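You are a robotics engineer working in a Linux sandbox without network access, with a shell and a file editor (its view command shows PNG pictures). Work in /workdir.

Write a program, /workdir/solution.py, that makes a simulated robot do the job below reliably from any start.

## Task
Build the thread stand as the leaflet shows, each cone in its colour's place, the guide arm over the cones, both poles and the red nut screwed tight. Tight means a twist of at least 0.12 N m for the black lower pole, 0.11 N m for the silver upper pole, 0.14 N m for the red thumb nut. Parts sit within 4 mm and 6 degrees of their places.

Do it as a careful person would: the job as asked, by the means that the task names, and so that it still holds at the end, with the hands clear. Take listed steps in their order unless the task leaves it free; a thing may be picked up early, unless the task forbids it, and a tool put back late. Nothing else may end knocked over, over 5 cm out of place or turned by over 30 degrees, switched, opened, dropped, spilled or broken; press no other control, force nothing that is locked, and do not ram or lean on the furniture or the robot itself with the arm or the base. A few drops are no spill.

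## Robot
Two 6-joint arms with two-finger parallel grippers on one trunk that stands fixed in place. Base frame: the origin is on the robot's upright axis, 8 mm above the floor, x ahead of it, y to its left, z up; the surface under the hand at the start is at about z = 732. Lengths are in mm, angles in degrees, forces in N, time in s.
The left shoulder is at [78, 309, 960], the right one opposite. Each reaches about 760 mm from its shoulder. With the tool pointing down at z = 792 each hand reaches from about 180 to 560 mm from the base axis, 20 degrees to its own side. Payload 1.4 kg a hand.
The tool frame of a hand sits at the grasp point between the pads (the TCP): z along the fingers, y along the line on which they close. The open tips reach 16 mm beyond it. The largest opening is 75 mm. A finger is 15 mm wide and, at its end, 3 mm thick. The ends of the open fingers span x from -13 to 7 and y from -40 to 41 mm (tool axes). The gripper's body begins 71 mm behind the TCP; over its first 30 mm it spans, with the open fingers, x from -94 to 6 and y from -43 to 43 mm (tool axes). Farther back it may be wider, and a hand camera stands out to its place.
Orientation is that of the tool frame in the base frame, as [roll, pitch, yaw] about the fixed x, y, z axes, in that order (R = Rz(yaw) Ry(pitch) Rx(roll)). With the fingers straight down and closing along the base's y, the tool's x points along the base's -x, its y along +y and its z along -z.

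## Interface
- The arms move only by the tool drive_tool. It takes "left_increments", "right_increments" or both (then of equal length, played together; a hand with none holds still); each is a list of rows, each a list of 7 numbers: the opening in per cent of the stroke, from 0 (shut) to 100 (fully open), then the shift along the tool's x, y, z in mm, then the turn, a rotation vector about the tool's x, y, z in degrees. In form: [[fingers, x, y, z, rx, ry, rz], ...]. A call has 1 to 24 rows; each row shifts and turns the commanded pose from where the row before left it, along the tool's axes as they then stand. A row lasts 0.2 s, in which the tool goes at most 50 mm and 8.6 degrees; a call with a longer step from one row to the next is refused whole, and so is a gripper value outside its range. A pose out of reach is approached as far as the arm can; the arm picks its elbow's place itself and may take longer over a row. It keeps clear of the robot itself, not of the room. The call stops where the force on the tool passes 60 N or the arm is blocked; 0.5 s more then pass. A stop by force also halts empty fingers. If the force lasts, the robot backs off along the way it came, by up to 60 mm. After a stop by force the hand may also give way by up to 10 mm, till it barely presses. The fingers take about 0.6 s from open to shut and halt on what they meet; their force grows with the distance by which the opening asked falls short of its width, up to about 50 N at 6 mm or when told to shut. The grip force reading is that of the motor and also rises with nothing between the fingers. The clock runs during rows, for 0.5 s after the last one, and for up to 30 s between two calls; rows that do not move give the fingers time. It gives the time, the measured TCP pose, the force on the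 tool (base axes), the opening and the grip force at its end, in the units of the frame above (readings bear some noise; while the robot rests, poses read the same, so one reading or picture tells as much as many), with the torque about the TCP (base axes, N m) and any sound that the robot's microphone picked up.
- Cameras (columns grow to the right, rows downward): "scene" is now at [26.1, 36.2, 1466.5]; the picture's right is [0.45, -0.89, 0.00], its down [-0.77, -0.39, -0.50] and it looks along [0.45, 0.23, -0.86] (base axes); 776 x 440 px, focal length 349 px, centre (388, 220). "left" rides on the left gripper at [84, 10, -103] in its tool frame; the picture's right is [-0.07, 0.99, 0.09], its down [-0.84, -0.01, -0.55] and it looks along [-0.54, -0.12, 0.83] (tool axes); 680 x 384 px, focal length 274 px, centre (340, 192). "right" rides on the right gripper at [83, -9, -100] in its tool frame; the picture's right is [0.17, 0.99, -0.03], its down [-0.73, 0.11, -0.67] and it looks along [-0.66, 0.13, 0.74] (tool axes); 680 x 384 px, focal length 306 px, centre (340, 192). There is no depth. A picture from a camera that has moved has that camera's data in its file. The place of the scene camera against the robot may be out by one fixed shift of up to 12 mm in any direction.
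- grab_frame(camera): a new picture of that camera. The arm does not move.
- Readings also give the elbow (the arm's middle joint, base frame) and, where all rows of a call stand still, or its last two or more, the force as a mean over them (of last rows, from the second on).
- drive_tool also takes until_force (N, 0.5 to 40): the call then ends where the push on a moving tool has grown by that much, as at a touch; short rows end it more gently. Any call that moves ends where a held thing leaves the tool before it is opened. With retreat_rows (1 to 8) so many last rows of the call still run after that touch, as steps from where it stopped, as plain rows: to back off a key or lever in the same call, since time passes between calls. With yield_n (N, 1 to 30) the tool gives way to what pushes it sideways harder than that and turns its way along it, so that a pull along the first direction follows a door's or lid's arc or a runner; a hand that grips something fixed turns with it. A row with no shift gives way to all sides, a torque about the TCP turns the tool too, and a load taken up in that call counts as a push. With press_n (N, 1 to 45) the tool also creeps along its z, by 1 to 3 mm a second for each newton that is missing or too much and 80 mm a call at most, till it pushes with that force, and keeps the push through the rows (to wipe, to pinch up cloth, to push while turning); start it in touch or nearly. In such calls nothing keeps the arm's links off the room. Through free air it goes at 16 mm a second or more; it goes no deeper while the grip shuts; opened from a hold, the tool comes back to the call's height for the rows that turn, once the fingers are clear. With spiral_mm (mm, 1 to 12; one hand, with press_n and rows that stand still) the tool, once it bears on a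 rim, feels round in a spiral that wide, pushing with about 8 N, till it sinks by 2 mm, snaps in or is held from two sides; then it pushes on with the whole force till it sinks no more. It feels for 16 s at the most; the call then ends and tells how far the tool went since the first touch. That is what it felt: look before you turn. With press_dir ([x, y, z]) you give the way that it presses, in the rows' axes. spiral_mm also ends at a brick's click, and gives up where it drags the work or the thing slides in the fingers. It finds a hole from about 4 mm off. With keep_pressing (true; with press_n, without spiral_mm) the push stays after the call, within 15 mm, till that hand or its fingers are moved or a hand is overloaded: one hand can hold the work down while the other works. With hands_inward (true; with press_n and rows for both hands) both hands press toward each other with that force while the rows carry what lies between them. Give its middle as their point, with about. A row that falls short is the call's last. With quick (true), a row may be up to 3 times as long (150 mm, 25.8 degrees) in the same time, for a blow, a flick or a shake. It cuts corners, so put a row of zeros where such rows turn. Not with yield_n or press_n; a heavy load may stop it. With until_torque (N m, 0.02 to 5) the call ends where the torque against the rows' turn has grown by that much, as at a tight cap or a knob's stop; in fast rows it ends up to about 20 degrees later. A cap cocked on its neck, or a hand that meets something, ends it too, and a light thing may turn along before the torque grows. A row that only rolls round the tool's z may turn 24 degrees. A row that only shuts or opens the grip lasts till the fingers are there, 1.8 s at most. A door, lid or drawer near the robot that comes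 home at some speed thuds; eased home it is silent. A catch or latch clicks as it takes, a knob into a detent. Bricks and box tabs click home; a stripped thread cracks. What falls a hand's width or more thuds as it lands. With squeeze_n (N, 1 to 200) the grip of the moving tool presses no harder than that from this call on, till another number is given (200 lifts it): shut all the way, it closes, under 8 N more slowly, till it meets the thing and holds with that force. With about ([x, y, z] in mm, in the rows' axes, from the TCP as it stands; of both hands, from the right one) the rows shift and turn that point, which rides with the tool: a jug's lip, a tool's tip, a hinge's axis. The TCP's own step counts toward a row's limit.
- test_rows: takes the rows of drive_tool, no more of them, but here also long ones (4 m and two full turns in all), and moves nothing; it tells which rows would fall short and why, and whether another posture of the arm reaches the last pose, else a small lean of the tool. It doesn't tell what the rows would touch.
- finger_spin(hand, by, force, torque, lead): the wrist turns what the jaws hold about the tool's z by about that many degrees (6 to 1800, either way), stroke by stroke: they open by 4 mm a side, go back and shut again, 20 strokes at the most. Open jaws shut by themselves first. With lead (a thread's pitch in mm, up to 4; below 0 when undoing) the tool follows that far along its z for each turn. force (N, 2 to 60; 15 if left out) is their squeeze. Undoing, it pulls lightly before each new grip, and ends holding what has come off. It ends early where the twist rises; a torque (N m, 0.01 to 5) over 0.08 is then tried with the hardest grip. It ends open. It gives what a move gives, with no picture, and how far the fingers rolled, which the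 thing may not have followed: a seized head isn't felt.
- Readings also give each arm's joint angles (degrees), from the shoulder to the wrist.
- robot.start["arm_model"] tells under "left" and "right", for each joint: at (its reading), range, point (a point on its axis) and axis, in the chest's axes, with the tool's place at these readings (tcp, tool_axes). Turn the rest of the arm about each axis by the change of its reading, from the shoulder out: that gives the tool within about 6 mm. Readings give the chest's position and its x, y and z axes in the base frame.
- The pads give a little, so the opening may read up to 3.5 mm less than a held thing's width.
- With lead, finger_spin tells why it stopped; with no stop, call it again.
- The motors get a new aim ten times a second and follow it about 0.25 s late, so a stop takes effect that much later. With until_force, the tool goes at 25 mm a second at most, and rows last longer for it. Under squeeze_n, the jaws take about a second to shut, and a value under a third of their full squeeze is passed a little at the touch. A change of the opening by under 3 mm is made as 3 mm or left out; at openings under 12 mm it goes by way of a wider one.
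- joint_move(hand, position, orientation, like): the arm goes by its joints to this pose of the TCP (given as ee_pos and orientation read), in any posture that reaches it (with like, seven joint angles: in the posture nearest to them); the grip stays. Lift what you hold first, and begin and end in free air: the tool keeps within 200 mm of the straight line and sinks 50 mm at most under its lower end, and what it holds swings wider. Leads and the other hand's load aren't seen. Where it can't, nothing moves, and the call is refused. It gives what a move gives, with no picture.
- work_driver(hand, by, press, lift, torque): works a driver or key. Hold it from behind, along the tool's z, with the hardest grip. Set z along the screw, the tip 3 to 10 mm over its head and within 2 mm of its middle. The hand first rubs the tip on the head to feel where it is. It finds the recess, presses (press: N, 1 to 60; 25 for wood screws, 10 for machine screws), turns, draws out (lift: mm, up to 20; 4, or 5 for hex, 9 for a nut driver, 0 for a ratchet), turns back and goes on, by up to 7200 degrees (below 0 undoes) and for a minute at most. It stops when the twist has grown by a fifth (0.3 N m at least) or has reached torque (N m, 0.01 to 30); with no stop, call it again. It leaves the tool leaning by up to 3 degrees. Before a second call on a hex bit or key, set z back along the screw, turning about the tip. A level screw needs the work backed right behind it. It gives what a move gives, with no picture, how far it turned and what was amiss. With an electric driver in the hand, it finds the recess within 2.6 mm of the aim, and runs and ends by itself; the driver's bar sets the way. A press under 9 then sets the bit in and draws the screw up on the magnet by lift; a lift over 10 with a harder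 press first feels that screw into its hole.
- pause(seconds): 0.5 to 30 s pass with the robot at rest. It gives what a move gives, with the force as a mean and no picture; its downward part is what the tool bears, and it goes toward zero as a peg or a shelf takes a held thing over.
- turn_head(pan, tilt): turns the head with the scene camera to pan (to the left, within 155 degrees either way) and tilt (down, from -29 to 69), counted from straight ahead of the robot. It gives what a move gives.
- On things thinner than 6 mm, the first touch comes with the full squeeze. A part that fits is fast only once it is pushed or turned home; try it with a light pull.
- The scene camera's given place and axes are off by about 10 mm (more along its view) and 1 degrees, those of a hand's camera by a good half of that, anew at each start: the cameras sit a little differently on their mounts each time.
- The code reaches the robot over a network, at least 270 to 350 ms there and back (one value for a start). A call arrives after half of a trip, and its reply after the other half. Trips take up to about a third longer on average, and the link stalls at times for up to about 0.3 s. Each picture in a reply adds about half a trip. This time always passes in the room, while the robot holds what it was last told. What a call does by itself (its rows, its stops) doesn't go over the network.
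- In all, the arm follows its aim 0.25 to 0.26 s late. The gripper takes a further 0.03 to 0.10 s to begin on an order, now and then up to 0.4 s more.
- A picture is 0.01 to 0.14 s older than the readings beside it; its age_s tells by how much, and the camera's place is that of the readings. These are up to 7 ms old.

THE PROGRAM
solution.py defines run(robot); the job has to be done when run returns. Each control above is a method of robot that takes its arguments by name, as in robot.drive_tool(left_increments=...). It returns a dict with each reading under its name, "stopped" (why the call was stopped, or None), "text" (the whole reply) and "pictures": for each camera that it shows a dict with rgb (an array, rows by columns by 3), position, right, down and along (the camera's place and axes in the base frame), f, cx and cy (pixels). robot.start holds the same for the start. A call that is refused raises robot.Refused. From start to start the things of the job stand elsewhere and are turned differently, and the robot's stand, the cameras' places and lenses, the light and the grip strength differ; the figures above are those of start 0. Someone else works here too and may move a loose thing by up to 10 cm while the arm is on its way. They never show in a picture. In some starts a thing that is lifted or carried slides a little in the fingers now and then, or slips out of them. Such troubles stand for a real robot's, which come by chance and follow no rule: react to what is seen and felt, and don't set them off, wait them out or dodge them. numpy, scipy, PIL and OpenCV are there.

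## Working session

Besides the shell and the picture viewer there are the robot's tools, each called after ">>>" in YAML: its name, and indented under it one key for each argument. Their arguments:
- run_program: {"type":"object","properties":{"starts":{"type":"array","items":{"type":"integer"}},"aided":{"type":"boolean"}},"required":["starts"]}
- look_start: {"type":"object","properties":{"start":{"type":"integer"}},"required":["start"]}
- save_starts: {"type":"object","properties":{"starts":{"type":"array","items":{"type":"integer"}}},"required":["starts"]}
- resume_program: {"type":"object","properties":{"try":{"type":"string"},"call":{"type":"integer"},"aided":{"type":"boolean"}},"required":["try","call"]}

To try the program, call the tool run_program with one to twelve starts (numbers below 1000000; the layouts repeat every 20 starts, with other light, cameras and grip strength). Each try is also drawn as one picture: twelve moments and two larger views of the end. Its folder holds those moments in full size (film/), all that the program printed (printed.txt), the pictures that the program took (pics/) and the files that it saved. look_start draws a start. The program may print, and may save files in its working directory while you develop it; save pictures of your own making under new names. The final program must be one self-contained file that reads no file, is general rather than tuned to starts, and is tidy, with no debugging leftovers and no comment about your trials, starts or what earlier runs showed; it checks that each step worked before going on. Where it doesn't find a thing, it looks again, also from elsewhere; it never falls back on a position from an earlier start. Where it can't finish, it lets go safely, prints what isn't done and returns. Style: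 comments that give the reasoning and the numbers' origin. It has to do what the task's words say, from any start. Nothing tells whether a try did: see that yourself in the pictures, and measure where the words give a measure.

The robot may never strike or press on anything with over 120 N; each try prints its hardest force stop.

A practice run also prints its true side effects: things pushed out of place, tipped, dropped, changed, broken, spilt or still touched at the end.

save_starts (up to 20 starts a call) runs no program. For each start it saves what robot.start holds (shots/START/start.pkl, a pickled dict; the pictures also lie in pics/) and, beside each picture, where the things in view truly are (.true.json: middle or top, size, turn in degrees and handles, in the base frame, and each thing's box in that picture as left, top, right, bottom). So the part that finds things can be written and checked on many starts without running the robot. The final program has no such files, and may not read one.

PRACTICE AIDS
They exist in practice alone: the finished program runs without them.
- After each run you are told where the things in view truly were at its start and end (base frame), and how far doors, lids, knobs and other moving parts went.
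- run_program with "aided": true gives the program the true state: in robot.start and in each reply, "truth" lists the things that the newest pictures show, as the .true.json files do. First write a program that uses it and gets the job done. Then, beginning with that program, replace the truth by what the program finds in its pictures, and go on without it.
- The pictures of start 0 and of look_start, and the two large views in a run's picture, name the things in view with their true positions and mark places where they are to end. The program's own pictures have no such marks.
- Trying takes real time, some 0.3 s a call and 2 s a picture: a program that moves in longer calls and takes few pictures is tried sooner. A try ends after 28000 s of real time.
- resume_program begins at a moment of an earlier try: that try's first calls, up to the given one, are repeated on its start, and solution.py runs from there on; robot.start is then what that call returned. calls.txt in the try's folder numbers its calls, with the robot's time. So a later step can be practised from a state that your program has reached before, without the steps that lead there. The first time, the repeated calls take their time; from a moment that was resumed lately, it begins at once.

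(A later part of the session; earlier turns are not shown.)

```bash
cd /workdir && cat src/g_look.py; cat full.py; cat f.sh build.sh
```

```text
# ----------------------------------------------------------------------------
# Looking around.
# ----------------------------------------------------------------------------
def watch(rig, hand, point, cost, reserved=()):
    """Bring a hand's camera to where it sees a point. cost(yaw, pitch, distance) ranks the
    viewpoints. Returns whether one could be reached."""
    world, arm = rig.world, rig.arms[hand]
    room, blockers = Room(world, hand, reserved=reserved), world.blockers([OTHER[hand]])
    options = itertools.product(heading(point - arm.root) + np.arange(-90, 91, 15), range(-30, 61, 15),
                                (170, 210, 260, 320, 390, 470))
    routes = 0
    for option in sorted(options, key=lambda option: cost(*option)):
        T = rig.viewpoint(hand, point, *option)
        q, eye = arm.solve(T), (T @ world.cameras[hand].relative())[:3, 3]
        if joint_room(q) > 4 and q[2] > 42 and world.visible(point[None], eye, blockers)[0] and room.around(q) > 28:
            try:
                rig.go(hand, T)
                return True
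            except NoWay:
                routes += 1
                if routes == 3:
                    break
    return False


def near(yaw, pitch, distance):
    """A cost for watch: how far a viewpoint is from this one."""
    return lambda y, p, d: abs(wrap(y - yaw)) + abs(p - pitch) + abs(d - distance) / 4


def face(rig, hand, thing, side, distance=230):
    """Bring a camera close to a thing, so many degrees aside of the arm's direction."""
    P = thing.point(thing.shape.cloud)
    top = level(P.mean(0)) + Z * (P[:, 2].max() + 3)
    top += 8 * unit(level(ROOTS[hand] - top))       # in front of a spindle that it may sit on
    yaw = heading(top - ROOTS[hand]) + side
    if thing.kind in RODS:      # the picture may begin only 35 mm before that point, and both ends should show
        back = turn(Z * yaw) @ -X
        top += back * max(0, ((P - top) @ back).max() - 30)
    return watch(rig, hand, top, near(yaw, 15, distance))


def look_at(rig, hand, thing, side, distance=230):
    """Whether a thing shows in a close picture."""
    return face(rig, hand, thing, side, distance) and thing in rig.look(hand).found


def confirm(rig, hand, thing):
    """Look at a thing from other sides until it shows."""
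    return any(thing in rig.world.things and look_at(rig, hand, thing, side) for side in (35, -35, 0))


def overlook(rig, pan=15):
    """A picture from the head, with all that it shows taken in. The arms and their shadows get out of the way first."""
    with suppress(Trouble):
        for hand in HANDS:
            rig.park(hand)
    if norm(np.subtract(rig.reply["head pan, tilt"], (pan, 57))) > 2:
        rig.call("turn_head", pan=pan, tilt=57)
    view = rig.picture("scene")
    if rig.world.unseen_height:
        find_table(rig.world, view)
    view.found = keep_up(rig.world, view)
    find_missing(rig.world, view)
    if pan == 15:
        note_changes(rig.world, view)
    return view


def close_shots(rig, thing):
    """Close pictures of a thing from three sides."""
    world, hand, shots = rig.world, nearest_hand(thing.pose()[:3, 3]), []
    rig.park(OTHER[hand])
    for side in (35, -35, 0):
        if face(rig, hand, thing, side, 210):
            view = rig.picture(hand)
            world.track(view)
            shots.append(shot_of(world, view, thing))
    return shots


def examine(rig, thing):
    """From afar, a fallen part can't be told from a standing one, nor always from clutter.
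    Keep the pose that suits close pictures best, if any does."""
    world, shots = rig.world, close_shots(rig, thing)
    support, T, leaning = likeliest_pose(world, shots, thing.kind, shots and possible_poses(world, shots, thing))
    debug("examined", thing.kind, "%.2f" % support, thing.point(thing.shape.middle), support and (apply(T, thing.shape.middle), round(tilt_of(T))), leaning)
    # Steel mirrors the table, which dims its edges, and most where it lies flat.
    if not support or support < (0.38 if is_fallen_rod(thing.kind, T) else 0.48 if thing.kind in STEEL else 0.6):
        world.dismiss(thing)
    else:
        if "pole" in thing.kind and on_its_side(T):
            T = find_stud(world, shots, thing, T)
        thing.put(world.table, inv(world.table.pose()) @ T, 0.25 * freedom(thing.kind, T, 5, leaning))
        thing.steady = thing.examined = True


def search_views(rig, kind):
    """Pictures of the whole table: from the head, then from the hands, first where the thing was missed."""
    world = rig.world
    for pan in (15, 15, 40, -15, 15):
        yield overlook(rig, pan)
    places = [world.missed[kind][1][:2, 3]] if kind in world.missed else []
    for place in places + [(x, y) for y in (550, 300, 50, -50, -250) for x in (350, 580)]:
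        point = np.array([*place, world.table_z() + 110])
        hand = nearest_hand(point)
        rig.park(OTHER[hand])
        if watch(rig, hand, point, near(heading(point - ROOTS[hand]), -15, 260)):
            yield rig.look(hand)


def look_for(rig, kind):
    """Search until all things of a kind are known for sure, standing or fallen, or all the table has been seen."""
    world, views, count = rig.world, search_views(rig, kind), KIT[kind]

    def doubtful():
        return [t for t in loose_parts(world) if t.kind == kind and not t.examined
                and (not t.steady or kind == "eyelet" or kind in world.missed)]

    while True:
        for thing in doubtful():
            examine(rig, thing)
        if len(world.all(kind)) >= count:
            return
        view = next(views, None)
        if view is None:
            world.phantoms.clear()      # one of them may have been real
            return
        if view.found and len(world.all(kind)) < count:
            find_fallen(world, view, kind)


def calibrate(rig, hand):
    """Show the arm's camera the known things from varied postures; that tells the arm's errors."""
    world, root = rig.world, ROOTS[hand]
    foot = world.one("foot").pose()[:3, 3]
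    own = [t.pose()[:3, 3] for t in world.things if t.kind in (CONES if hand == "left" else ("rack", "guide arm"))]
    own = np.mean(own or [foot], axis=0)
    matched = 0
    for share, yaw, pitch, distance in ((0.5, 0, -15, 280), (0.5, 30, 0, 280), (1, 0, 0, 210), (1, -30, -15, 210),
                                        (0, -45, 0, 210), (0, 0, 15, 210), (0, 45, 0, 210)):
        point = foot + share * (own - foot)
        if watch(rig, hand, point + Z * 110, near(heading(point - root) + yaw, pitch, distance)):
            view = rig.picture(hand)
            if rig.opening[hand] > 30 and world.fit_fingers(view, hand):
                rig.fingers(hand, 25)
                view = rig.picture(hand)
                world.fit_fingers(view, hand)
            matched += len(keep_up(world, view)) > 1
            if matched > 2:
                find_missing(world, view)
    rig.fingers(hand, STROKE)
    rig.park(hand)
    if matched < 4:
        raise Trouble("the %s camera's pictures don't agree with the head's" % hand)


def survey(rig):
    """Find the kit, learn the arms' errors and read the leaflet. Returns the cones from left to right."""
    world = rig.world
    if not world.table_patches:
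        view = world.view("scene", rig.robot.start["pictures"]["scene"])
        find_table(world, view)
        if find_one(world, view, "foot"):
            find_leaflet(world, view)       # it stands tall enough to be in an arm's way
    for hand in HANDS:
        rig.opening[hand] = STROKE
        rig.park(hand)
    for pan in (10, 35, -12):
        overlook(rig, pan)
    if not world.one("foot") or not world.one("leaflet"):
        raise Trouble("the foot or the leaflet doesn't show")
    for hand in HANDS:
        calibrate(rig, hand)
    world.unseen_height = 0.0
    orders = [read_colour_order(world, overlook(rig))]
    for hand, side in itertools.product(HANDS, (0, 30, -30)):
        if orders[-1] and orders.count(orders[-1]) > 1:
            break
        point = world.one("leaflet").point(on_leaflet([(0, 100)])[0] - 5 * Y)
        if watch(rig, hand, point, near(heading(point - ROOTS[hand]) + side, 30, 320)):
            view = rig.look(hand)
            if world.fit(view, [world.one("leaflet")], world.blockers()):
                orders.append(read_colour_order(world, view))
    else:
        raise Trouble("the cones' colours can't be read from the leaflet")
    for kind in KIT:
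        look_for(rig, kind)
    return orders[-1]
"""practice wrapper round core.build: log, overlays, checkpoints"""
import sys; sys.path.insert(0,'/workdir')
from dv import *
from rec import Rec
import core,traceback,builtins
S={}
def debug(*a):
    print(S['rig'].robot.n,*a,file=S['f'],flush=True)
def trace(rig,h,tag,thing,seat):
    r=rig.reply;extra=[l for l in r['text'].split('\n') if not l.startswith(('left','right','chest','head','t:')) and l.strip()]
    debug('  ',tag,turn(-Z*yaw_of(rig.arms[h].pose()))@(thing.point(thing.axis)-seat.entry()),'m %.2f'%(thing.match or 0),'F',r[h+'_force'],r[h+'_finger_gap'])
core.trace=trace;core.debug=debug;core.print=lambda *a:debug('!!',*a)
_ku=core.keep_up
def ku(w,v):
    before=list(w.things);f=_ku(w,v)
    if S:
        cv2.imwrite(f"d/o{S['rig'].robot.n:04d}.jpg",overlay(w,v),[1,88])
        gone=[(t.kind,t.pose()[:2,3].round().tolist()) for t in before if t not in w.things]
        if gone or not f: debug('forgot',gone,'found',len(f))
    return f
core.keep_up=ku
_rf=core.refit
def rf(w,v,t):
    A=t.pose();m=t.support;ok=_rf(w,v,t)
    if ok and S and (t.parent is not w.table or apart(A,t.pose())[0]>4): debug('refit',t.kind,'%.1f mm %.1f deg'%apart(A,t.pose()),'%.2f>%.2f'%(m,t.support))
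    return ok
core.refit=rf
_call=Rig.call
def call(self,c,**k):
    s=_call(self,c,**k);extra=[l for l in self.reply['text'].split('\n') if not l.startswith(('left','right','chest','head','t:')) and l.strip()]
    if extra: debug('  >',' | '.join(extra)[:160])
    return s
Rig.call=call
def ck(name):
    rig=S['rig'];robot=rig.robot;rig.robot=None;pickle.dump((robot.n,rig,S['res']),open(f'd/ck_{robot.n}.pkl','wb'));rig.robot=robot
    debug('== done',name,'t=%.0f'%rig.reply['t'],'real %.0f cpu %.0f'%(time.time()-S['t0'],time.process_time()))
class Enough(Exception): pass
def memo(f):
    def g(rig,*a,**k):
        i=S['i'];S['i']+=1
        if i<len(S['res']): return S['res'][i]
        if i>=S['upto']: raise Enough
        r=f(rig,*a,**k);S['res'].append(r)
        if i==0: debug(r,[(k,len(rig.world.all(k))) for k in KIT if len(rig.world.all(k))!=KIT[k]],'foot',rig.world.one('foot').pose()[:3,3],'size',rig.world.belief.x[rig.world.size])
        ck('%d %s'%(i,' '.join(getattr(x,'__name__',None) or getattr(x,'kind','') for x in a[:2])));return r
    return g
core.persist=memo(core.persist)
def start(robot,path=None,upto=99):
    if path:
        n,rig,res=pickle.load(open(path,'rb'));rig.robot=Rec(robot,n)
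        for t in rig.world.things: t.shape=SHAPES[t.kind]
    else: rig=Rig(Rec(robot));res=[]
    S.update(rig=rig,res=res,i=0,f=open('d/out.txt','w'),t0=time.time(),upto=upto);return rig
def go(robot,path=None,upto=99):
    rig=start(robot,path,upto)
    try:
        for _ in build(rig): pass
        debug('BUILT');print('built')
    except Enough: pass
    except Exception as e: debug('FAILED',traceback.format_exc()[-900:]);print('failed',S['i'],repr(e)[:150])
    try: clear_hands(rig,True);overlook(rig)
    except Exception as e: debug('END',repr(e))
    ck('end')
# forced slips, for practice: DROPS = step numbers in which the first carry loses its part
DROPS=set();RND=[None]
_play=Rig.play;_take=core.take;_go=Rig.go
def take(rig,thing,carry):
    _take(rig,thing,carry)
    if S['i']-1 in DROPS: DROPS.discard(S['i']-1);S['armed']=carry.hold.hand
def go_(self,hand,T,*a):
    S['going']=True
    try: return _go(self,hand,T,*a)
    finally: S['going']=False
def play(self,hand,rows,**o):
    if S.get('armed')==hand and S.get('going') and self.world.held(hand):
        S['armed']=None
        RND[0]=np.random.default_rng(self.robot.n+int(self.reply['t']*10))
        k=max(1,int(len(rows)*RND[0].uniform(0.15,0.9)));_play(self,hand,rows[:k]+[[min(100,self.arms[hand].gap/0.75+35)]+r[1:] for r in rows[k:k+1]+[[0]*7]*2]);_play(self,hand,[[0]*7])
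        t=self.world.held(hand);debug('DROP',t.kind,t.pose()[:3,3]-Z*self.world.table_z());return 'dropped'
    return _play(self,hand,rows,**o)
core.take=take;Rig.play=play;Rig.go=go_
HOVER=set()
def trace2(rig,h,tag,thing,seat):
    trace(rig,h,tag,thing,seat)
    if tag=='hover' and S['i']-1 in HOVER:
        HOVER.discard(S['i']-1);o=min(100,rig.arms[h].gap/0.75+20)
        _play(rig,h,[[o]+[0]*6]*3);_play(rig,h,[[0]*7]);debug('!! DROP at hover',thing.kind,rig.arms[h].gap)
core.trace=trace2
def drops(robot,steps,upto=99,path=None,hover=()):
    HOVER.update(hover);DROPS.update(steps);go(robot,path,upto)
# forced slides (as a wrong belief) and eyelets let go beside their seat
SLIDE=set();BESIDE=set();_take2=core.take;_leave=core.leave
def take2(rig,thing,carry):
    _take2(rig,thing,carry)
    if S['i']-1 in SLIDE:
        SLIDE.discard(S['i']-1);s=np.random.default_rng(rig.robot.n).uniform(5,27);thing.local=thing.local@pose(p=Z*s);debug('!! SLIDE %.0f'%s)
def leave2(rig,hand,seat,cameras):
    if S['i']-1 in BESIDE:
        BESIDE.discard(S['i']-1);r=np.random.default_rng(rig.robot.n);T=rig.arms[hand].pose();d=seat.on.pose()[:3,0]*r.uniform(2.5,6)*r.choice([-1,1])
        rig.line(hand,shifted(T,Z*9),shifted(T,Z*9+d),shifted(T,Z*5+d),step=3);debug('!! BESIDE %.1f'%norm(d))
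    _leave(rig,hand,seat,cameras)
core.take=take2;core.leave=leave2
def faults(robot,slide=(),beside=(),drop=(),upto=99,path=None):
    SLIDE.update(slide);BESIDE.update(beside);DROPS.update(drop);go(robot,path,upto)
# short runs without spindles..cones; the second stage of the eyelet check is always logged
def margins(world,shots,thing,seat):
    def merit(T):
        belief,scale=world.belief,thing.scale();before=(belief.x,belief.P);belief.x,belief.P=before[0].copy(),np.zeros_like(before[1])
        t=world.add('eyelet',world.table,inv(world.table.pose())@T,freedom('eyelet',T,2.2,False));m=0
        for view,bl in shots:
            t.loosen(lying(0.3,height=0));world.fit(view,[t],bl+[(t.shape,inv(t.pose()),scale,t)]);m+=(t.support+coverage(world,view,t))/len(shots)
        world.forget(t);belief.x,belief.P=before;return m
    return merit(seat.pose(thing,seat.free))-max(merit(pose(turn(Z*y)@turn(X*90),seat.entry()+Z*5.6)@pose(p=-Z*8.6)) for y in range(0,360,20))
def short(robot):
    _fr=core.fit_row;_ht=core.has_toppled
    core.fit_row=lambda rig,seats:_fr(rig,seats) if seats and seats[0].kind=='eyelet' else []
    def ht(rig,thing,seat,views):
        a=margins(rig.world,[shot_of(rig.world,v,thing) for v in views],thing,seat);shots=close_shots(rig,thing)
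        debug('!! MARGINS %.2f %.2f'%(a,margins(rig.world,shots,thing,seat)),len(shots))
        r=rig.robot;rig.robot=None;pickle.dump((rig,thing,seat,views,shots),open(f'd/sh_{r.n}.pkl','wb'));rig.robot=r
        return _ht(rig,thing,seat,views)
    core.has_toppled=ht
    faults(robot,(),(13,14,15))
# poles only, with forced drops; rack: the first spindle drags the rack
def poles(robot,drop=(6,),rack=False,path=None):
    _fr=core.fit_row;_g=core.grasp;todo=[rack]
    core.fit_row=lambda rig,seats:_fr(rig,seats[:2]) if rack and seats and seats[0].kind=='spindle' else []
    def g(rig,hand,thing):
        _g(rig,hand,thing)
        if thing.kind=='spindle' and todo[0]:
            todo[0]=False;r=np.random.default_rng(rig.robot.n);d=-rig.world.one('rack').pose()[:3,0]*r.uniform(22,34)
            rig.line(hand,shifted(rig.arms[hand].pose(),d),step=5);debug('!! RACK',d)
    core.grasp=g
    faults(robot,drop=drop,upto=9 if rack else 7,path=path)
# rods only; in the steps SINK the rod is held higher than believed, as after a slip during the lift
def rods(robot,sink=(),upto=10,path=None):
    _fr=core.fit_row;_t=core.take;_ch=core.check_hold;sink=set(sink)
    core.fit_row=lambda rig,seats:_fr(rig,seats) if seats and seats[0].kind=='spindle' else []
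    def t(rig,thing,carry):
        if S['i']-1 in sink and tilt_of(thing.pose())<5:
            sink.discard(S['i']-1);top=thing.shape.solids[0].z1*thing.scale()-carry.hold.height*thing.scale()
            s=top-np.random.default_rng(rig.robot.n).uniform(2,14)
            def ch(rig,hand):
                core.check_hold=_ch;a=rig.arms[hand];rig.fingers(hand,a.gap+7);rig.line(hand,shifted(a.pose(),Z*s),step=7);rig.fingers(hand,0)
                carry.source.lift-=s;debug('!! SINK %.0f'%s)
            core.check_hold=ch
        try: _t(rig,thing,carry)
        finally: core.check_hold=_ch
    core.take=t
    faults(robot,upto=upto,path=path)
# many forced drops, without dishes and without screwing; a failed step is noted and skipped
def corner(robot,counts,plain=()):
    if any(norm(np.subtract(robot.start['pictures']['left']['position'],p))<1.5 for p in plain): return go(robot,None,18)
    rig=start(robot);w=rig.world;left=[0];_t=core.take;_sa=core.set_aside;aside=[0]
    def t(rig,thing,carry):
        _t(rig,thing,carry)
        if left[0] and not aside[0] and carry.target.pose[2,3]>w.table_z()+2 and not on_its_side(carry.target.pose): left[0]-=1;S['armed']=carry.hold.hand
    def sa(rig,thing,*a):
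        aside[0]=1
        try: ck('aside');return _sa(rig,thing,*a)
        finally: aside[0]=0
    core.take=t;core.set_aside=sa
    def fit(seat,n):
        left[0]=n;S['armed']=None
        try: return core.persist(rig,core.fit_part,seat,tries=5+2*n)
        except Exception as e:
            debug('FAILED',seat.kind,traceback.format_exc()[-600:] if not isinstance(e,Trouble) else e);print('failed',rig.robot.n,seat.kind,repr(e)[:70]);ck('failed')
            try: clear_hands(rig,True)
            except Trouble: pass
            if len(w.all(seat.kind))<KIT[seat.kind]: KIT[seat.kind]-=1;w.missed.pop(seat.kind,None)
    b=core.build(rig);next(b);foot=w.one('foot');c=counts
    lower=fit(Seat('lower pole',foot,(*FOOT_STUD,STUD_TOP),*THREADS['lower pole']),c['lower'])
    if lower: core.persist(rig,core.screw,lower,Seat('lower pole',foot,(*FOOT_STUD,STUD_TOP),*THREADS['lower pole']),3.0)
    sp=[s for at,n in zip(FOOT_HOLES,c['spindle']) for s in [fit(Seat('spindle',foot,(*at,FOOT_TOP),FOOT_TOP-SPINDLE_REST),n)] if s]
    for s,n in zip(on_spindles(['centre']*3,sp,FOOT_TOP),c['centre']): fit(s,n)
    for s,n in zip(on_spindles(CONES,sp,FOOT_TOP),c['cone']): fit(s,n)
    seat=lower and Seat('upper pole',lower,Z*LOWER_TOP,*THREADS['upper pole']);upper=lower and fit(seat,c['upper'])
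    if upper:
        core.persist(rig,core.screw,upper,seat,2.5)
        guide=fit(Seat('guide arm',upper,Z*UPPER_TOP,UPPER_TOP-UPPER_SHOULDER),c['guide'])
        fit(Seat('nut',upper,Z*UPPER_TOP,*THREADS['nut']),c['nut'])
        for at,n in zip(GUIDE_HOLES,c['eyelet']) if guide else (): fit(Seat('eyelet',guide,(*at,GUIDE_TOP),EYELET_STEM),n)
    clear_hands(rig,True);overlook(rig);ck('end')
#!/bin/bash
# f.sh [args of full.go]
cd /workdir; cat src/[a-y]_*.py > core.py; echo "import sys; sys.path.insert(0,'/workdir')
import full
def run(robot): full.go(robot,$1)" > solution.py; python3 -c "import full"; python3 -m pyflakes core.py 2>/dev/null | grep -v "'trace'\|'debug'"
#!/bin/bash
# build.sh: the self-contained solution, without the practice log lines
cd /workdir; cat src/[a-y]_*.py > core.py; grep -vE '^\s*(debug|trace)\(' core.py > solution.py; python3 -c "import solution"; python3 -m pyflakes solution.py 2>/dev/null; awk 'length>120' solution.py; wc -l solution.py
```

```bash
cd /workdir && sed -n 20,460p src/e_find.py
```

```text
CARRIERS = {"rack": RACK_TOP, "foot": FOOT_TOP, "guide arm": GUIDE_TOP}      # flat things that others may lie on
KIT = {"foot": 1, "rack": 1, "guide arm": 1, "teal cone": 1, "orange cone": 1, "cream cone": 1, "lower pole": 1,
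       "dish": 3, "centre": 3, "nut": 1, "eyelet": 3, "upper pole": 1, "spindle": 3}


def paint(view, bodies, grow=0):
    """The pixels that these (shape, pose, scale) cover."""
    mask, C = np.zeros(view.rgb.shape[:2], np.uint8), view.camera.pose()
    for shape, T, scale in bodies:
        for cloud in shape.clouds:
            P = apply(T, cloud * scale)
            P = P[(P - C[:3, 3]) @ C[:3, 2] > 15]
            if len(P) > 2:
                corners = cv2.convexHull(np.round(view.project(P, C) * 8).astype(np.int32))
                cv2.fillConvexPoly(mask, corners, 1, shift=3)
    return cv2.dilate(mask, np.ones((2 * grow + 1,) * 2, np.uint8)) > 0


def bodies_of(things):
    return [(t.shape, t.pose(), t.scale()) for t in things]


def depth_in(outline, P):
    return cv2.pointPolygonTest(outline, (float(P[0]), float(P[1])), True)


def within_reach(world, P, margin=-10):
    """Whether a point may be over the table, and is within an arm's length (760) of a shoulder."""
    return (np.hypot(P[0] - 60, abs(P[1]) - 300) < 780
            and depth_in(cv2.convexHull(np.vstack(world.table_patches)), P) > margin)


def sample(image, uv):
    return cv2.remap(image, np.asarray(uv, np.float32), None, cv2.INTER_LINEAR, borderMode=cv2.BORDER_REPLICATE)


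def pixels_of(view, uv):
    return tuple(np.clip(np.round(uv), 0, view.size - 1).astype(int).T[::-1])


def tones(world, view):
    """The picture as (lightness, red, blue) against the bare table."""
    if view.tones is None:
        logs = np.log(view.smooth + 4)
        raw = np.dstack([logs.mean(2), logs[..., 0] - logs[..., 1], logs[..., 2] - logs[..., 1]])
        grid = np.dstack(np.meshgrid(np.arange(0, view.size[0], 4), np.arange(0, view.size[1], 4)))
        P, some = view.on_plane(grid, world.table_z()), raw[::4, ::4]
        grey = (np.abs(some[..., 1:]).max(2) < 0.25) & (some[..., 0] > np.percentile(some[..., 0], 95) - 0.6)
        bare = grey & (np.abs(P[..., 0] - 480) < 220) & (np.abs(P[..., 1] - 150) < 480)
        bare &= ~paint(view, bodies_of(world.things))[::4, ::4]
        view.tones = raw - np.median(some[bare if bare.sum() > 100 else grey if grey.any() else ...], axis=0)
    return view.tones


def find_table(world, view):
    """Note the largest patch of the table's grey in this picture. Behind, it may run on into the wall."""
    mask = cv2.inRange(tones(world, view), (-0.4, -0.07, -0.07), (0.3, 0.07, 0.07))
    mask[paint(view, bodies_of(world.things), 2)] = 255
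    mask = cv2.morphologyEx(mask, cv2.MORPH_OPEN, np.ones((7, 7), np.uint8))
    mask[paint(view, world.robot_bodies(), 12)] = 0
    patches, _ = cv2.findContours(mask, cv2.RETR_EXTERNAL, cv2.CHAIN_APPROX_SIMPLE)
    corners = cv2.approxPolyDP(max(patches, key=cv2.contourArea), 1, True)
    world.table_patches.append(view.on_plane(corners, world.table_z())[..., :2].astype(np.float32))


def note_changes(world, view):
    """Mark what has turned up since the head's last picture in which no part was missing.
    Shadows don't count: they are darker than before and have no sharp edges."""
    logs, square = np.log(view.smooth + 20), np.ones((3, 3), np.uint8)
    if world.backdrop is not None:
        before, bare, racked = world.backdrop
        steep = norm(cv2.morphologyEx(logs - before, cv2.MORPH_GRADIENT, square), axis=2)
        sharp = cv2.dilate((steep > 0.12 + 2 * np.median(steep)).astype(np.uint8), square)
        view.changed = bare & ((cv2.erode(sharp, square, iterations=2) > 0) | ((logs - before).min(2) > 0.1))
        for thing, home, pixels in racked:      # where nothing has changed, a spindle has dropped back into its hole
            if thing not in world.things and len(world.all("spindle")) < 3 and sharp[pixels].mean() < 0.4:
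                world.add("spindle", world.one("rack"), home, lying(0.2, tilt=0.4))
    if all(len(world.all(kind)) == count for kind, count in KIT.items()):
        bare = ~paint(view, bodies_of([t for t in world.things if t.kind not in CARRIERS]), 2)
        racked = [(t, t.home, paint(view, bodies_of([t]))) for t in world.things if t.parent is world.one("rack")]
        world.backdrop = logs, bare, racked


def centre_contrast(world, view, tops):
    """How clearly a centre's top shows at each of these points: a light disc (r = 15)
    with a dark hole (r = 4), lighter than most of what is around it."""
    tone = tones(world, view)
    hole, top, around = (sample(tone, view.project(tops[:, None] + ring(r, 0, 12))) for r in (0.8, 9.5, 19.5))
    top_light = np.percentile(top[..., 0], 20, axis=1)
    neutral = np.abs(np.median(top[..., 1:], axis=1)).max(1) < 0.12
    return neutral * np.min([top_light + 0.25, top_light - hole[..., 0].mean(1),
                             np.percentile(top[..., 0] - around[..., 0], 25, axis=1)], axis=0)


def colour_mask(world, view, kind):
    tone = tones(world, view)
    if kind in COLOURS:
        return cv2.inRange(tone, *COLOURS[kind]) > 0
    # White and steel have the table's hue, so they are told by their lightness against what is around.
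    light = np.clip(tone[..., 0] * 100 + 180, 0, 255).astype(np.uint8)
    around = cv2.medianBlur(np.maximum(light, 150)[::3, ::3], 31)
    against = light - cv2.resize(around, tuple(view.size.tolist())).astype(float)
    if kind == "centre":
        return (against > 9) & (np.abs(tone[..., 1:]).max(2) < 0.09)
    return (np.abs(against) > 12) & (np.abs(tone[..., 1:]).max(2) < 0.4)


def is_fallen_rod(kind, T):
    """A steel rod that lies flat mirrors the table. Its edges are faint then, but it gleams."""
    return kind in STEEL and on_its_side(T)


def has_colour(world, view, thing):
    """Whether the picture has the thing's colour where the thing is believed to show."""
    if thing.kind == "centre" and thing.parent is world.table and tilt_of(thing.pose()) < 5:
        return centre_contrast(world, view, thing.point(ring(2, thing.shape.high[2], 6))).max() > 0.02
    P = thing.point(thing.shape.cloud[::len(thing.shape.cloud) // 300 + 1])
    uv = view.project(P)
    seen = view.inside(uv) & world.visible(P, view.camera.pose()[:3, 3], world.blockers(), thing)
    pixels = pixels_of(view, uv[seen])
    if not seen.any():
        return True
    if thing.kind in COLOURS:
        return colour_mask(world, view, thing.kind)[pixels].mean() > 0.3
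    if is_fallen_rod(thing.kind, thing.pose()):
        gleam = cv2.dilate(colour_mask(world, view, thing.kind).astype(np.uint8), np.ones((9, 9), np.uint8))
        return gleam[pixels].mean() > 0.3
    return thing.match > 0.25 and colour_mask(world, view, "lower pole")[pixels].mean() < 0.35


def resting_pose(kind, R, scale):
    """The pose of a part that is turned by R and rests with its middle over the origin."""
    shape = SHAPES[kind]
    return pose(R, -scale * (level(R @ shape.middle) + Z * (shape.cloud @ R[2]).min()))


# How far a fallen part's axis is from upright, by its profile; an eyelet also rests on stem and rim.
FALLEN_TILTS = {"eyelet": (54, 90), "spindle": (90,), "lower pole": (90,), "upper pole": (90,), "centre": (100,),
                "nut": (90,), **{cone: (94,) for cone in CONES}}


def resting_turns(kind, fallen):
    """The ways a part can be turned as it rests on a level face."""
    if kind in CARRIERS:
        turns = [turn(Z * yaw) for yaw in range(0, 360, 6)]
    else:
        turns = [np.eye(3)]
        if fallen:
            turns += [turn(X * 180)] * (kind in ("eyelet", "nut", "centre"))
            turns += [turn(Z * yaw) @ turn(X * tilt)
                      for tilt in FALLEN_TILTS.get(kind, ()) for yaw in range(0, 360, 15)]
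    return turns


def resting_place(world, view, kind, uv, height):
    """The point under a thing whose middle, height above its support, shows at uv."""
    for carrier in world.things if kind not in CARRIERS else ():
        if carrier.kind in CARRIERS and carrier.parent is world.table:
            top = CARRIERS[carrier.kind] * carrier.scale()
            P = view.on_plane(uv, world.table_z() + top + height) - Z * height
            if carrier.shape.distance(apply(inv(carrier.pose()), [P - Z]) / carrier.scale())[0] < 1:
                return P
    return view.on_plane(uv, world.table_z() + height) - Z * height


def best_overlap(world, view, kind, mask, unknown, blob, turns):
    """The resting poses, moved to where their silhouettes cover a blob best: (overlap, pose)."""
    shape, scale, results = SHAPES[kind], world.belief.x[world.size][0], []
    left, top, width, height = blob
    middle = np.array([left + (width - 1) / 2, top + (height - 1) / 2])
    for rest in (resting_pose(kind, R, scale) for R in turns):
        lift = apply(rest, shape.middle * scale)[2]
        drawn = paint(view, [(shape, shifted(rest, resting_place(world, view, kind, middle, lift)), scale)])
        x, y, w, h = cv2.boundingRect(drawn.astype(np.uint8))
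        if not w:
            continue
        # The silhouette with a border of three pixels, slid over the blob.
        inner = np.pad(drawn[y:y + h, x:x + w], 3).astype(np.float32)
        border = cv2.dilate(inner, np.ones((7, 7), np.uint8)) - inner
        slide = np.abs([width - w, height - h]) // 2 + np.array([w, h]) // 4 + 2
        size, at = tuple((2 * slide + [w + 6, h + 6]).tolist()), (x + (w - 1) / 2, y + (h - 1) / 2)
        coloured, hidden = cv2.getRectSubPix(mask, size, at), cv2.getRectSubPix(unknown, size, at)
        covered, spilt, covered_up = (cv2.matchTemplate(a, b, cv2.TM_CCORR)
                                      for a, b in ((coloured, inner), (coloured, border), (hidden, inner)))
        overlap = covered / (inner.sum() - 0.8 * covered_up + spilt)
        _, best, _, where = cv2.minMaxLoc(overlap)
        uv = middle + (where - slide) * (best > 0)
        results.append((best, shifted(rest, resting_place(world, view, kind, uv, lift))))
    return sorted(results, key=lambda result: -result[0])


def loose_parts(world):
    return [t for t in world.things if t.parent is world.table and t.kind not in ("foot", "rack", "leaflet")]


def touches(thing, carrier):
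    return carrier.shape.distance(apply(inv(carrier.pose()), thing.point(thing.shape.cloud))).min() < 2


def overlaps_others(world, thing):
    P = thing.point(thing.shape.cloud[::3])
    return any(t is not thing and t.kind not in CARRIERS
               and t.shape.distance(apply(inv(t.pose()), P) / t.scale()).min() < -5 for t in world.things)


def guess_by_patches(world, view, kind, mask, unknown, fallen):
    """Poses whose silhouettes cover patches of a mask, the best first."""
    shape, eye, mask = SHAPES[kind], view.camera.pose()[:3, 3], mask & ~unknown
    joined = cv2.morphologyEx(mask.astype(np.uint8), cv2.MORPH_CLOSE, np.ones((3, 3), np.uint8))
    _, _, stats, middles = cv2.connectedComponentsWithStats(joined)
    mask, unknown, guesses = mask.astype(np.float32), unknown.astype(np.float32), []
    for (*blob, area), middle in zip(stats[1:], middles[1:]):
        if area < 4:
            continue
        P = view.on_plane(middle, world.table_z() + shape.middle[2])
        across = 2 * shape.radius * view.f / norm(P - eye)
        if within_reach(world, P) and area > 0.02 * across ** 2 and 0.25 * across < max(blob[2:]) < 4 * across:
            guesses += best_overlap(world, view, kind, mask, unknown, blob, resting_turns(kind, fallen))[:1]
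    last = world.missed.get(kind)       # a thing that is missed is most likely near where it was
    guesses.sort(key=lambda guess: (apart(guess[1], last[1])[0] / 800 if last else 0) - guess[0])
    return [T for overlap, T in guesses if overlap > (0.4 if kind in COLOURS else 0.2)]


def guess_centres(world, view, unknown):
    """Poses of upright centres, from dark dots that a light disc surrounds."""
    light = cv2.GaussianBlur(tones(world, view)[..., 0], (0, 0), 0.8)
    dots = (light == cv2.erode(light, np.ones((5, 5)))) & (light < cv2.blur(light, (15, 15)) + 0.02) & ~unknown
    height, guesses = SHAPES["centre"].high[2], []
    dots = np.argwhere(dots)[:30000, ::-1]
    for floor in world.table_z() + np.array([0, FOOT_TOP]) if len(dots) else ():
        contrast = centre_contrast(world, view, view.on_plane(dots, floor + height))
        for i in np.flatnonzero(contrast > 0.05):
            place = resting_place(world, view, "centre", dots[i], height)
            if abs(place[2] - floor) < 6 and within_reach(world, place):
                guesses.append((contrast[i], pose(p=place)))
    return [T for _, T in sorted(guesses, key=lambda guess: -guess[0])]


def is_phantom(world, thing):
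    middle = thing.point(thing.shape.middle)
    return any(kind == thing.kind and norm(middle - place) < 15 for kind, place in world.phantoms)


def plausible(world, view, thing):
    return has_colour(world, view, thing) and not overlaps_others(world, thing) and not is_phantom(world, thing)


def try_pose(world, view, kind, T, spread, ignore=None):
    """Add a thing to the world if the picture shows it about at T."""
    thing = world.add(kind, world.table, inv(world.table.pose()) @ T, spread)
    if world.fit(view, [thing], world.blockers(), lambda t: plausible(world, view, t), ignore):
        return thing
    world.forget(thing)
    return None


def trial(world, view, kind, T, spread, ignore=None):
    """How well try_pose would match, and at which pose. Nothing is changed."""
    before = world.belief.x.copy(), world.belief.P.copy()
    thing = try_pose(world, view, kind, T, spread, ignore)
    result = (thing.support, thing.pose()) if thing else (0.0, T)
    if thing:
        world.forget(thing)
    world.belief.x, world.belief.P = before
    return result


def freedom(kind, T, shift, leaning=False):
    """The doubt in a guessed pose. A part that leans on an edge may be at any height and tilt."""
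    spin = 4.0 * (kind in CARRIERS) + 10.0 * (5 < tilt_of(T) < 175)
    return lying(shift, spin, 6, 10) if leaning else lying(shift, spin)


def coverage(world, view, thing):
    """How well a thing's silhouette and its colour in the picture cover each other."""
    inner, mask = paint(view, bodies_of([thing])), colour_mask(world, view, thing.kind)
    return (inner & mask).sum() / (1 + (inner | mask & paint(view, bodies_of([thing]), 6)).sum())


def overhang(world, view, thing, T):
    """How much of a thing's colour shows just outside its silhouette at T, as a share of that silhouette."""
    body = [(thing.shape, T, thing.scale())]
    alike = bodies_of([t for t in world.things if t.kind in (thing.kind, "nut") and t is not thing])
    inner, around = paint(view, body, 2), paint(view, body, 16) & ~paint(view, alike, 3)
    return (colour_mask(world, view, thing.kind) & around & ~inner).sum() / (1 + inner.sum())


def rod_merits(view, grey, P, radii):
    """How well a steel rod shows with its axis at each of many rows of points. It mirrors the room
    as stripes, so it is full of edges that run its way, whereas the rim of a board has only one."""
    C, maps = view.camera.pose(), view.edge_maps()
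    uv, across = view.project(P, C), np.cross(unit(P[:, -1] - P[:, 0]), unit(P.mean(1) - C[:3, 3]))
    side = view.project(P + unit(across)[:, None] * radii[:, None], C) - uv
    way = np.round(np.arctan2(*(uv[:, -1] - uv[:, 0]).T) / np.pi * -8).astype(int) % 8
    inside = np.array([maps[(way, *pixels_of(view, uv + k * side))] for k in np.linspace(-1, 1, 6)])
    outside = np.mean([maps[(way, *pixels_of(view, uv + k * (side + 4 * unit(side))))] for k in (-1, 1)], axis=0)
    merits = (inside.mean(0) + inside[[0, -1]].min(0) - outside) * grey[pixels_of(view, uv)]
    return merits.mean(0) * np.minimum(1, 1.6 * norm(across, axis=1))       # end on, it proves nothing


def bed_heights(world, thing, places, radius):
    """How high a ball comes to lie at each of some places, if it sinks straight down from 6 cm over the table."""
    P, middle = places + Z * (world.table_z() + 60), thing.point(thing.shape.middle)
    near = [t for t in world.things
            if t is not thing and norm(level(t.point(t.shape.middle) - middle)) < t.shape.radius + 130]
    for _ in range(10):
        free = np.min([P[:, 2] - world.table_z()]
                      + [t.shape.distance(apply(inv(t.pose()), P) / t.scale()) for t in near], axis=0)
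        P[:, 2] -= np.maximum(free - radius, 0)
    return P[:, 2]


def likeliest_rod(world, shots, thing):
    """Breed random places and headings for a fallen rod near where it was sighted. Its height and slope follow,
    since it bears on something on either side of its middle. Returns the merit (0.6 to 1.2 for a real rod)
    and the pose of the best."""
    shape, scale, sighting, random = thing.shape, thing.scale(), thing.sighting, np.random.default_rng(0)
    marks, centre = np.linspace(2, shape.high[2] - 2, 16), level(thing.point(shape.middle))
    radii = scale * np.array([next(s.r0 for s in shape.solids if z < s.z1) for z in marks])
    along = scale * (marks - shape.middle[2])
    grid = centre + np.array(list(itertools.product(range(-130, 131, 2), range(-130, 131, 2), [0])))
    bed = bed_heights(world, thing, grid, radii[0]).reshape(131, 131)
    others = bodies_of([t for t in world.things if t is not thing and t.kind not in CARRIERS])
    greys = [~colour_mask(world, view, "rack") & ~paint(view, others, 2) for view, _ in shots]

    def laid(middles, ways):
        P = middles[:, None] + ways[:, None] * along[:, None]
        heights = bed[tuple(np.clip((P - centre + 131) // 2, 0, 130).astype(int).T[:2])].T - radii[0] + radii
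        slopes = (heights[:, None, 8:] - heights[:, :8, None]) / (along[8:] - along[:8, None])
        spans = (heights[:, :8, None] - slopes * along[:8, None]).reshape(len(P), -1)
        slope = slopes.reshape(len(P), -1)[np.arange(len(P)), spans.argmax(1)]
        return middles + np.outer(spans.max(1), Z), unit(ways + np.outer(slope, Z))

    places, ways = random.normal(size=(2, 20000, 3)) * (22, 22, 0)
    places, ways = centre + places, unit(ways)
    for width in (3, 2, 1.2, 0.6, 0.3, 0):
        middles, axes = laid(places, ways)
        P = middles[:, None] + axes[:, None] * along[:, None]
        merits = np.mean([rod_merits(view, grey, P, radii) for (view, _), grey in zip(shots, greys)], axis=0)
        if sighting is not None:
            merits *= 0.4 + 0.6 * np.minimum(sighting.changed[pixels_of(sighting, sighting.project(P))].mean(0) * 2, 1)
        best = np.repeat(np.argsort(-merits)[:30], 40)
        noise = width * random.normal(size=(3, len(best), 3)) * np.outer(np.arange(len(best)) % 40 > 0, (1, 1, 0))
        places, ways = places[best] + noise[0] + 3 * noise[1, :, :1] * ways[best], unit(ways[best] + noise[2] / 50)
    # A spindle's ends are alike. It is easier to right if the far one counts as its top.
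    middle, axis = middles[best[0]], axes[best[0]]
    flip = thing.kind == "spindle" and axis @ (unit(level(middle - ROOTS[nearest_hand(middle)])) + Z) < 0
    R = turn(swing(Z, -axis if flip else axis))
    return merits.max(), pose(R, middle - R @ shape.middle * scale)


def shot_of(world, view, thing):
    """A picture to be used after the arms have moved on, with all that may hide a thing in it."""
    view.camera = Still(view.camera)
    return view, [blocker for blocker in world.blockers() if blocker[3] is not thing]


def likeliest_pose(world, shots, kind, guesses):
    """Of some (pose, whether it leans on something), the one that suits some (view, blockers) best
    once it is fitted to them. Returns the share of its edges that show, the pose, and whether it leans."""
    belief, scale, results = world.belief, world.belief.x[world.size][0], []
    before, shape = (belief.x, belief.P), SHAPES[kind]
    for T, leaning in guesses:
        belief.x, belief.P = before[0].copy(), np.zeros_like(before[1])
        spread = freedom(kind, T, 1 + shape.radius / 8, leaning) * (0.2 if is_fallen_rod(kind, T) else 1)
        thing = world.add(kind, world.table, inv(world.table.pose()) @ T, spread)
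        support = covered = 0.0
        for view, blockers in shots:
            thing.loosen(lying(0.3, height=0))
            world.fit(view, [thing], blockers + [(shape, inv(thing.pose()), scale, thing)])
            support += thing.support / len(shots)
            covered += coverage(world, view, thing) / len(shots)
        # The right face leads by 0.1 to 0.4. A leaning pose can mimic any other, so it has to do clearly better.
        merit = support + covered - 0.12 * leaning + 0.04 * (tilt_of(T) < 5)
        results.append((merit, support, thing.pose(), leaning))
        world.forget(thing)
    belief.x, belief.P = before
    return max(results, key=lambda result: result[0], default=(0, 0, None, False))[1:]


def find_stud(world, shots, pole, T):
    """A lying pole's sides fit either way round. But its shaft looks the same all along, whereas its stud
    is rough and thin. Returns the pose on the axis of T that some (view, blockers) bear out best."""
    shaft, stud = pole.shape.solids
    marks, wide, scale = np.arange(-35, stud.z1 + 36), np.arange(-13, 14), pole.scale()
    P, like_stud, like_shaft = apply(T, np.outer(marks * scale, Z)), 0.0, 0.0

    def excess(edges, radius):
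        """How much more of some edges there is within a radius of the axis than just outside it."""
        return edges[np.abs(wide) <= radius].mean(0) - edges[np.abs(np.abs(wide) - radius - 3.5) < 2].mean(0)

    for view, blockers in shots:
        eye = view.camera.pose()[:3, 3]
        side = np.cross(T[:3, 2], unit(P.mean(0) - eye))
        strip = sample(view.rgb, view.project(P + np.outer(wide * scale, unit(side))[:, None])).mean(2)
        across, along = np.minimum(np.abs(np.gradient(np.log(strip + 10))), 0.05)      # 5 % a mm is a clear edge
        weight = norm(side) ** 2 * (view.inside(view.project(P)) & world.visible(P, eye, blockers))
        like_stud += weight * (excess(across, 4) + excess(along, 4))
        like_shaft += weight * (excess(across, 8) - 2 * excess(along, 4))

    def merit(way):
        z = apply(inv(way), P)[:, 2] / scale
        return like_shaft[(z > 0) & (z < shaft.z1 - 2)].mean() + like_stud[(z > shaft.z1 - 1) & (z < stud.z1)].mean()

    ways = (T, T @ pose(turn(X * 180), Z * stud.z1 * scale))
    debug(" stud", [max((round(float(merit(way @ pose(p=Z * slide))) * 20, 2), slide) for slide in range(-32, 33)) for way in ways])
    return max((way @ pose(p=Z * slide) for way in ways for slide in range(-32, 33)), key=merit)


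def possible_poses(world, shots, thing):
    """The ways in which a part can rest about where it is believed to be, for likeliest_pose."""
    kind, T, view = thing.kind, thing.pose(), shots[0][0]
    if kind in STEEL:
        merit, fallen = likeliest_rod(world, shots, thing)
        debug(" rod %.2f" % merit)
        merit *= within_reach(world, apply(fallen, thing.shape.middle), 12)     # the table's edge has stripes too
        return ([(fallen, abs(tilt_of(fallen) - 90) > 1)] * int(merit > 0.5)
                + [(T, False)] * int(tilt_of(T) < 5 and kind != "spindle"))
    blob = cv2.boundingRect(paint(view, bodies_of([thing])).astype(np.uint8))
    mask = colour_mask(world, view, kind).astype(np.float32) * (kind in COLOURS)
    turns = [turn(Z * heading(T[:3, 0]))] if kind in CARRIERS else resting_turns(kind, True)
    return [(T, True)] + [(T, False) for _, T in best_overlap(world, view, kind, mask, 0 * mask, blob, turns)]


def find_by_change(world, view, kind):
    """White and steel have no colour of their own, so look for their shape in what has changed."""
    known = bodies_of([t for t in world.things if t.kind not in CARRIERS]) + world.robot_bodies()
    unknown = paint(view, known, 2) | ~world.backdrop[1]
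    for T in guess_by_patches(world, view, kind, view.changed, unknown, True):
        thing = world.add(kind, world.table, inv(world.table.pose()) @ T, freedom(kind, T, 3))
        # A dropped rod rolls by up to 30 cm; a change much farther off is something else.
        if not is_phantom(world, thing) and (kind not in world.missed or apart(T, world.missed[kind][1])[0] < 450):
            view.camera, thing.sighting = Still(view.camera), view
            return thing
        world.forget(thing)
    return None


def find_one(world, view, kind, fallen=False):
    """Look in a picture for one more thing of a kind; add it to the world if it is there."""
    vague = kind in CARRIERS or fallen and kind not in COLOURS
```

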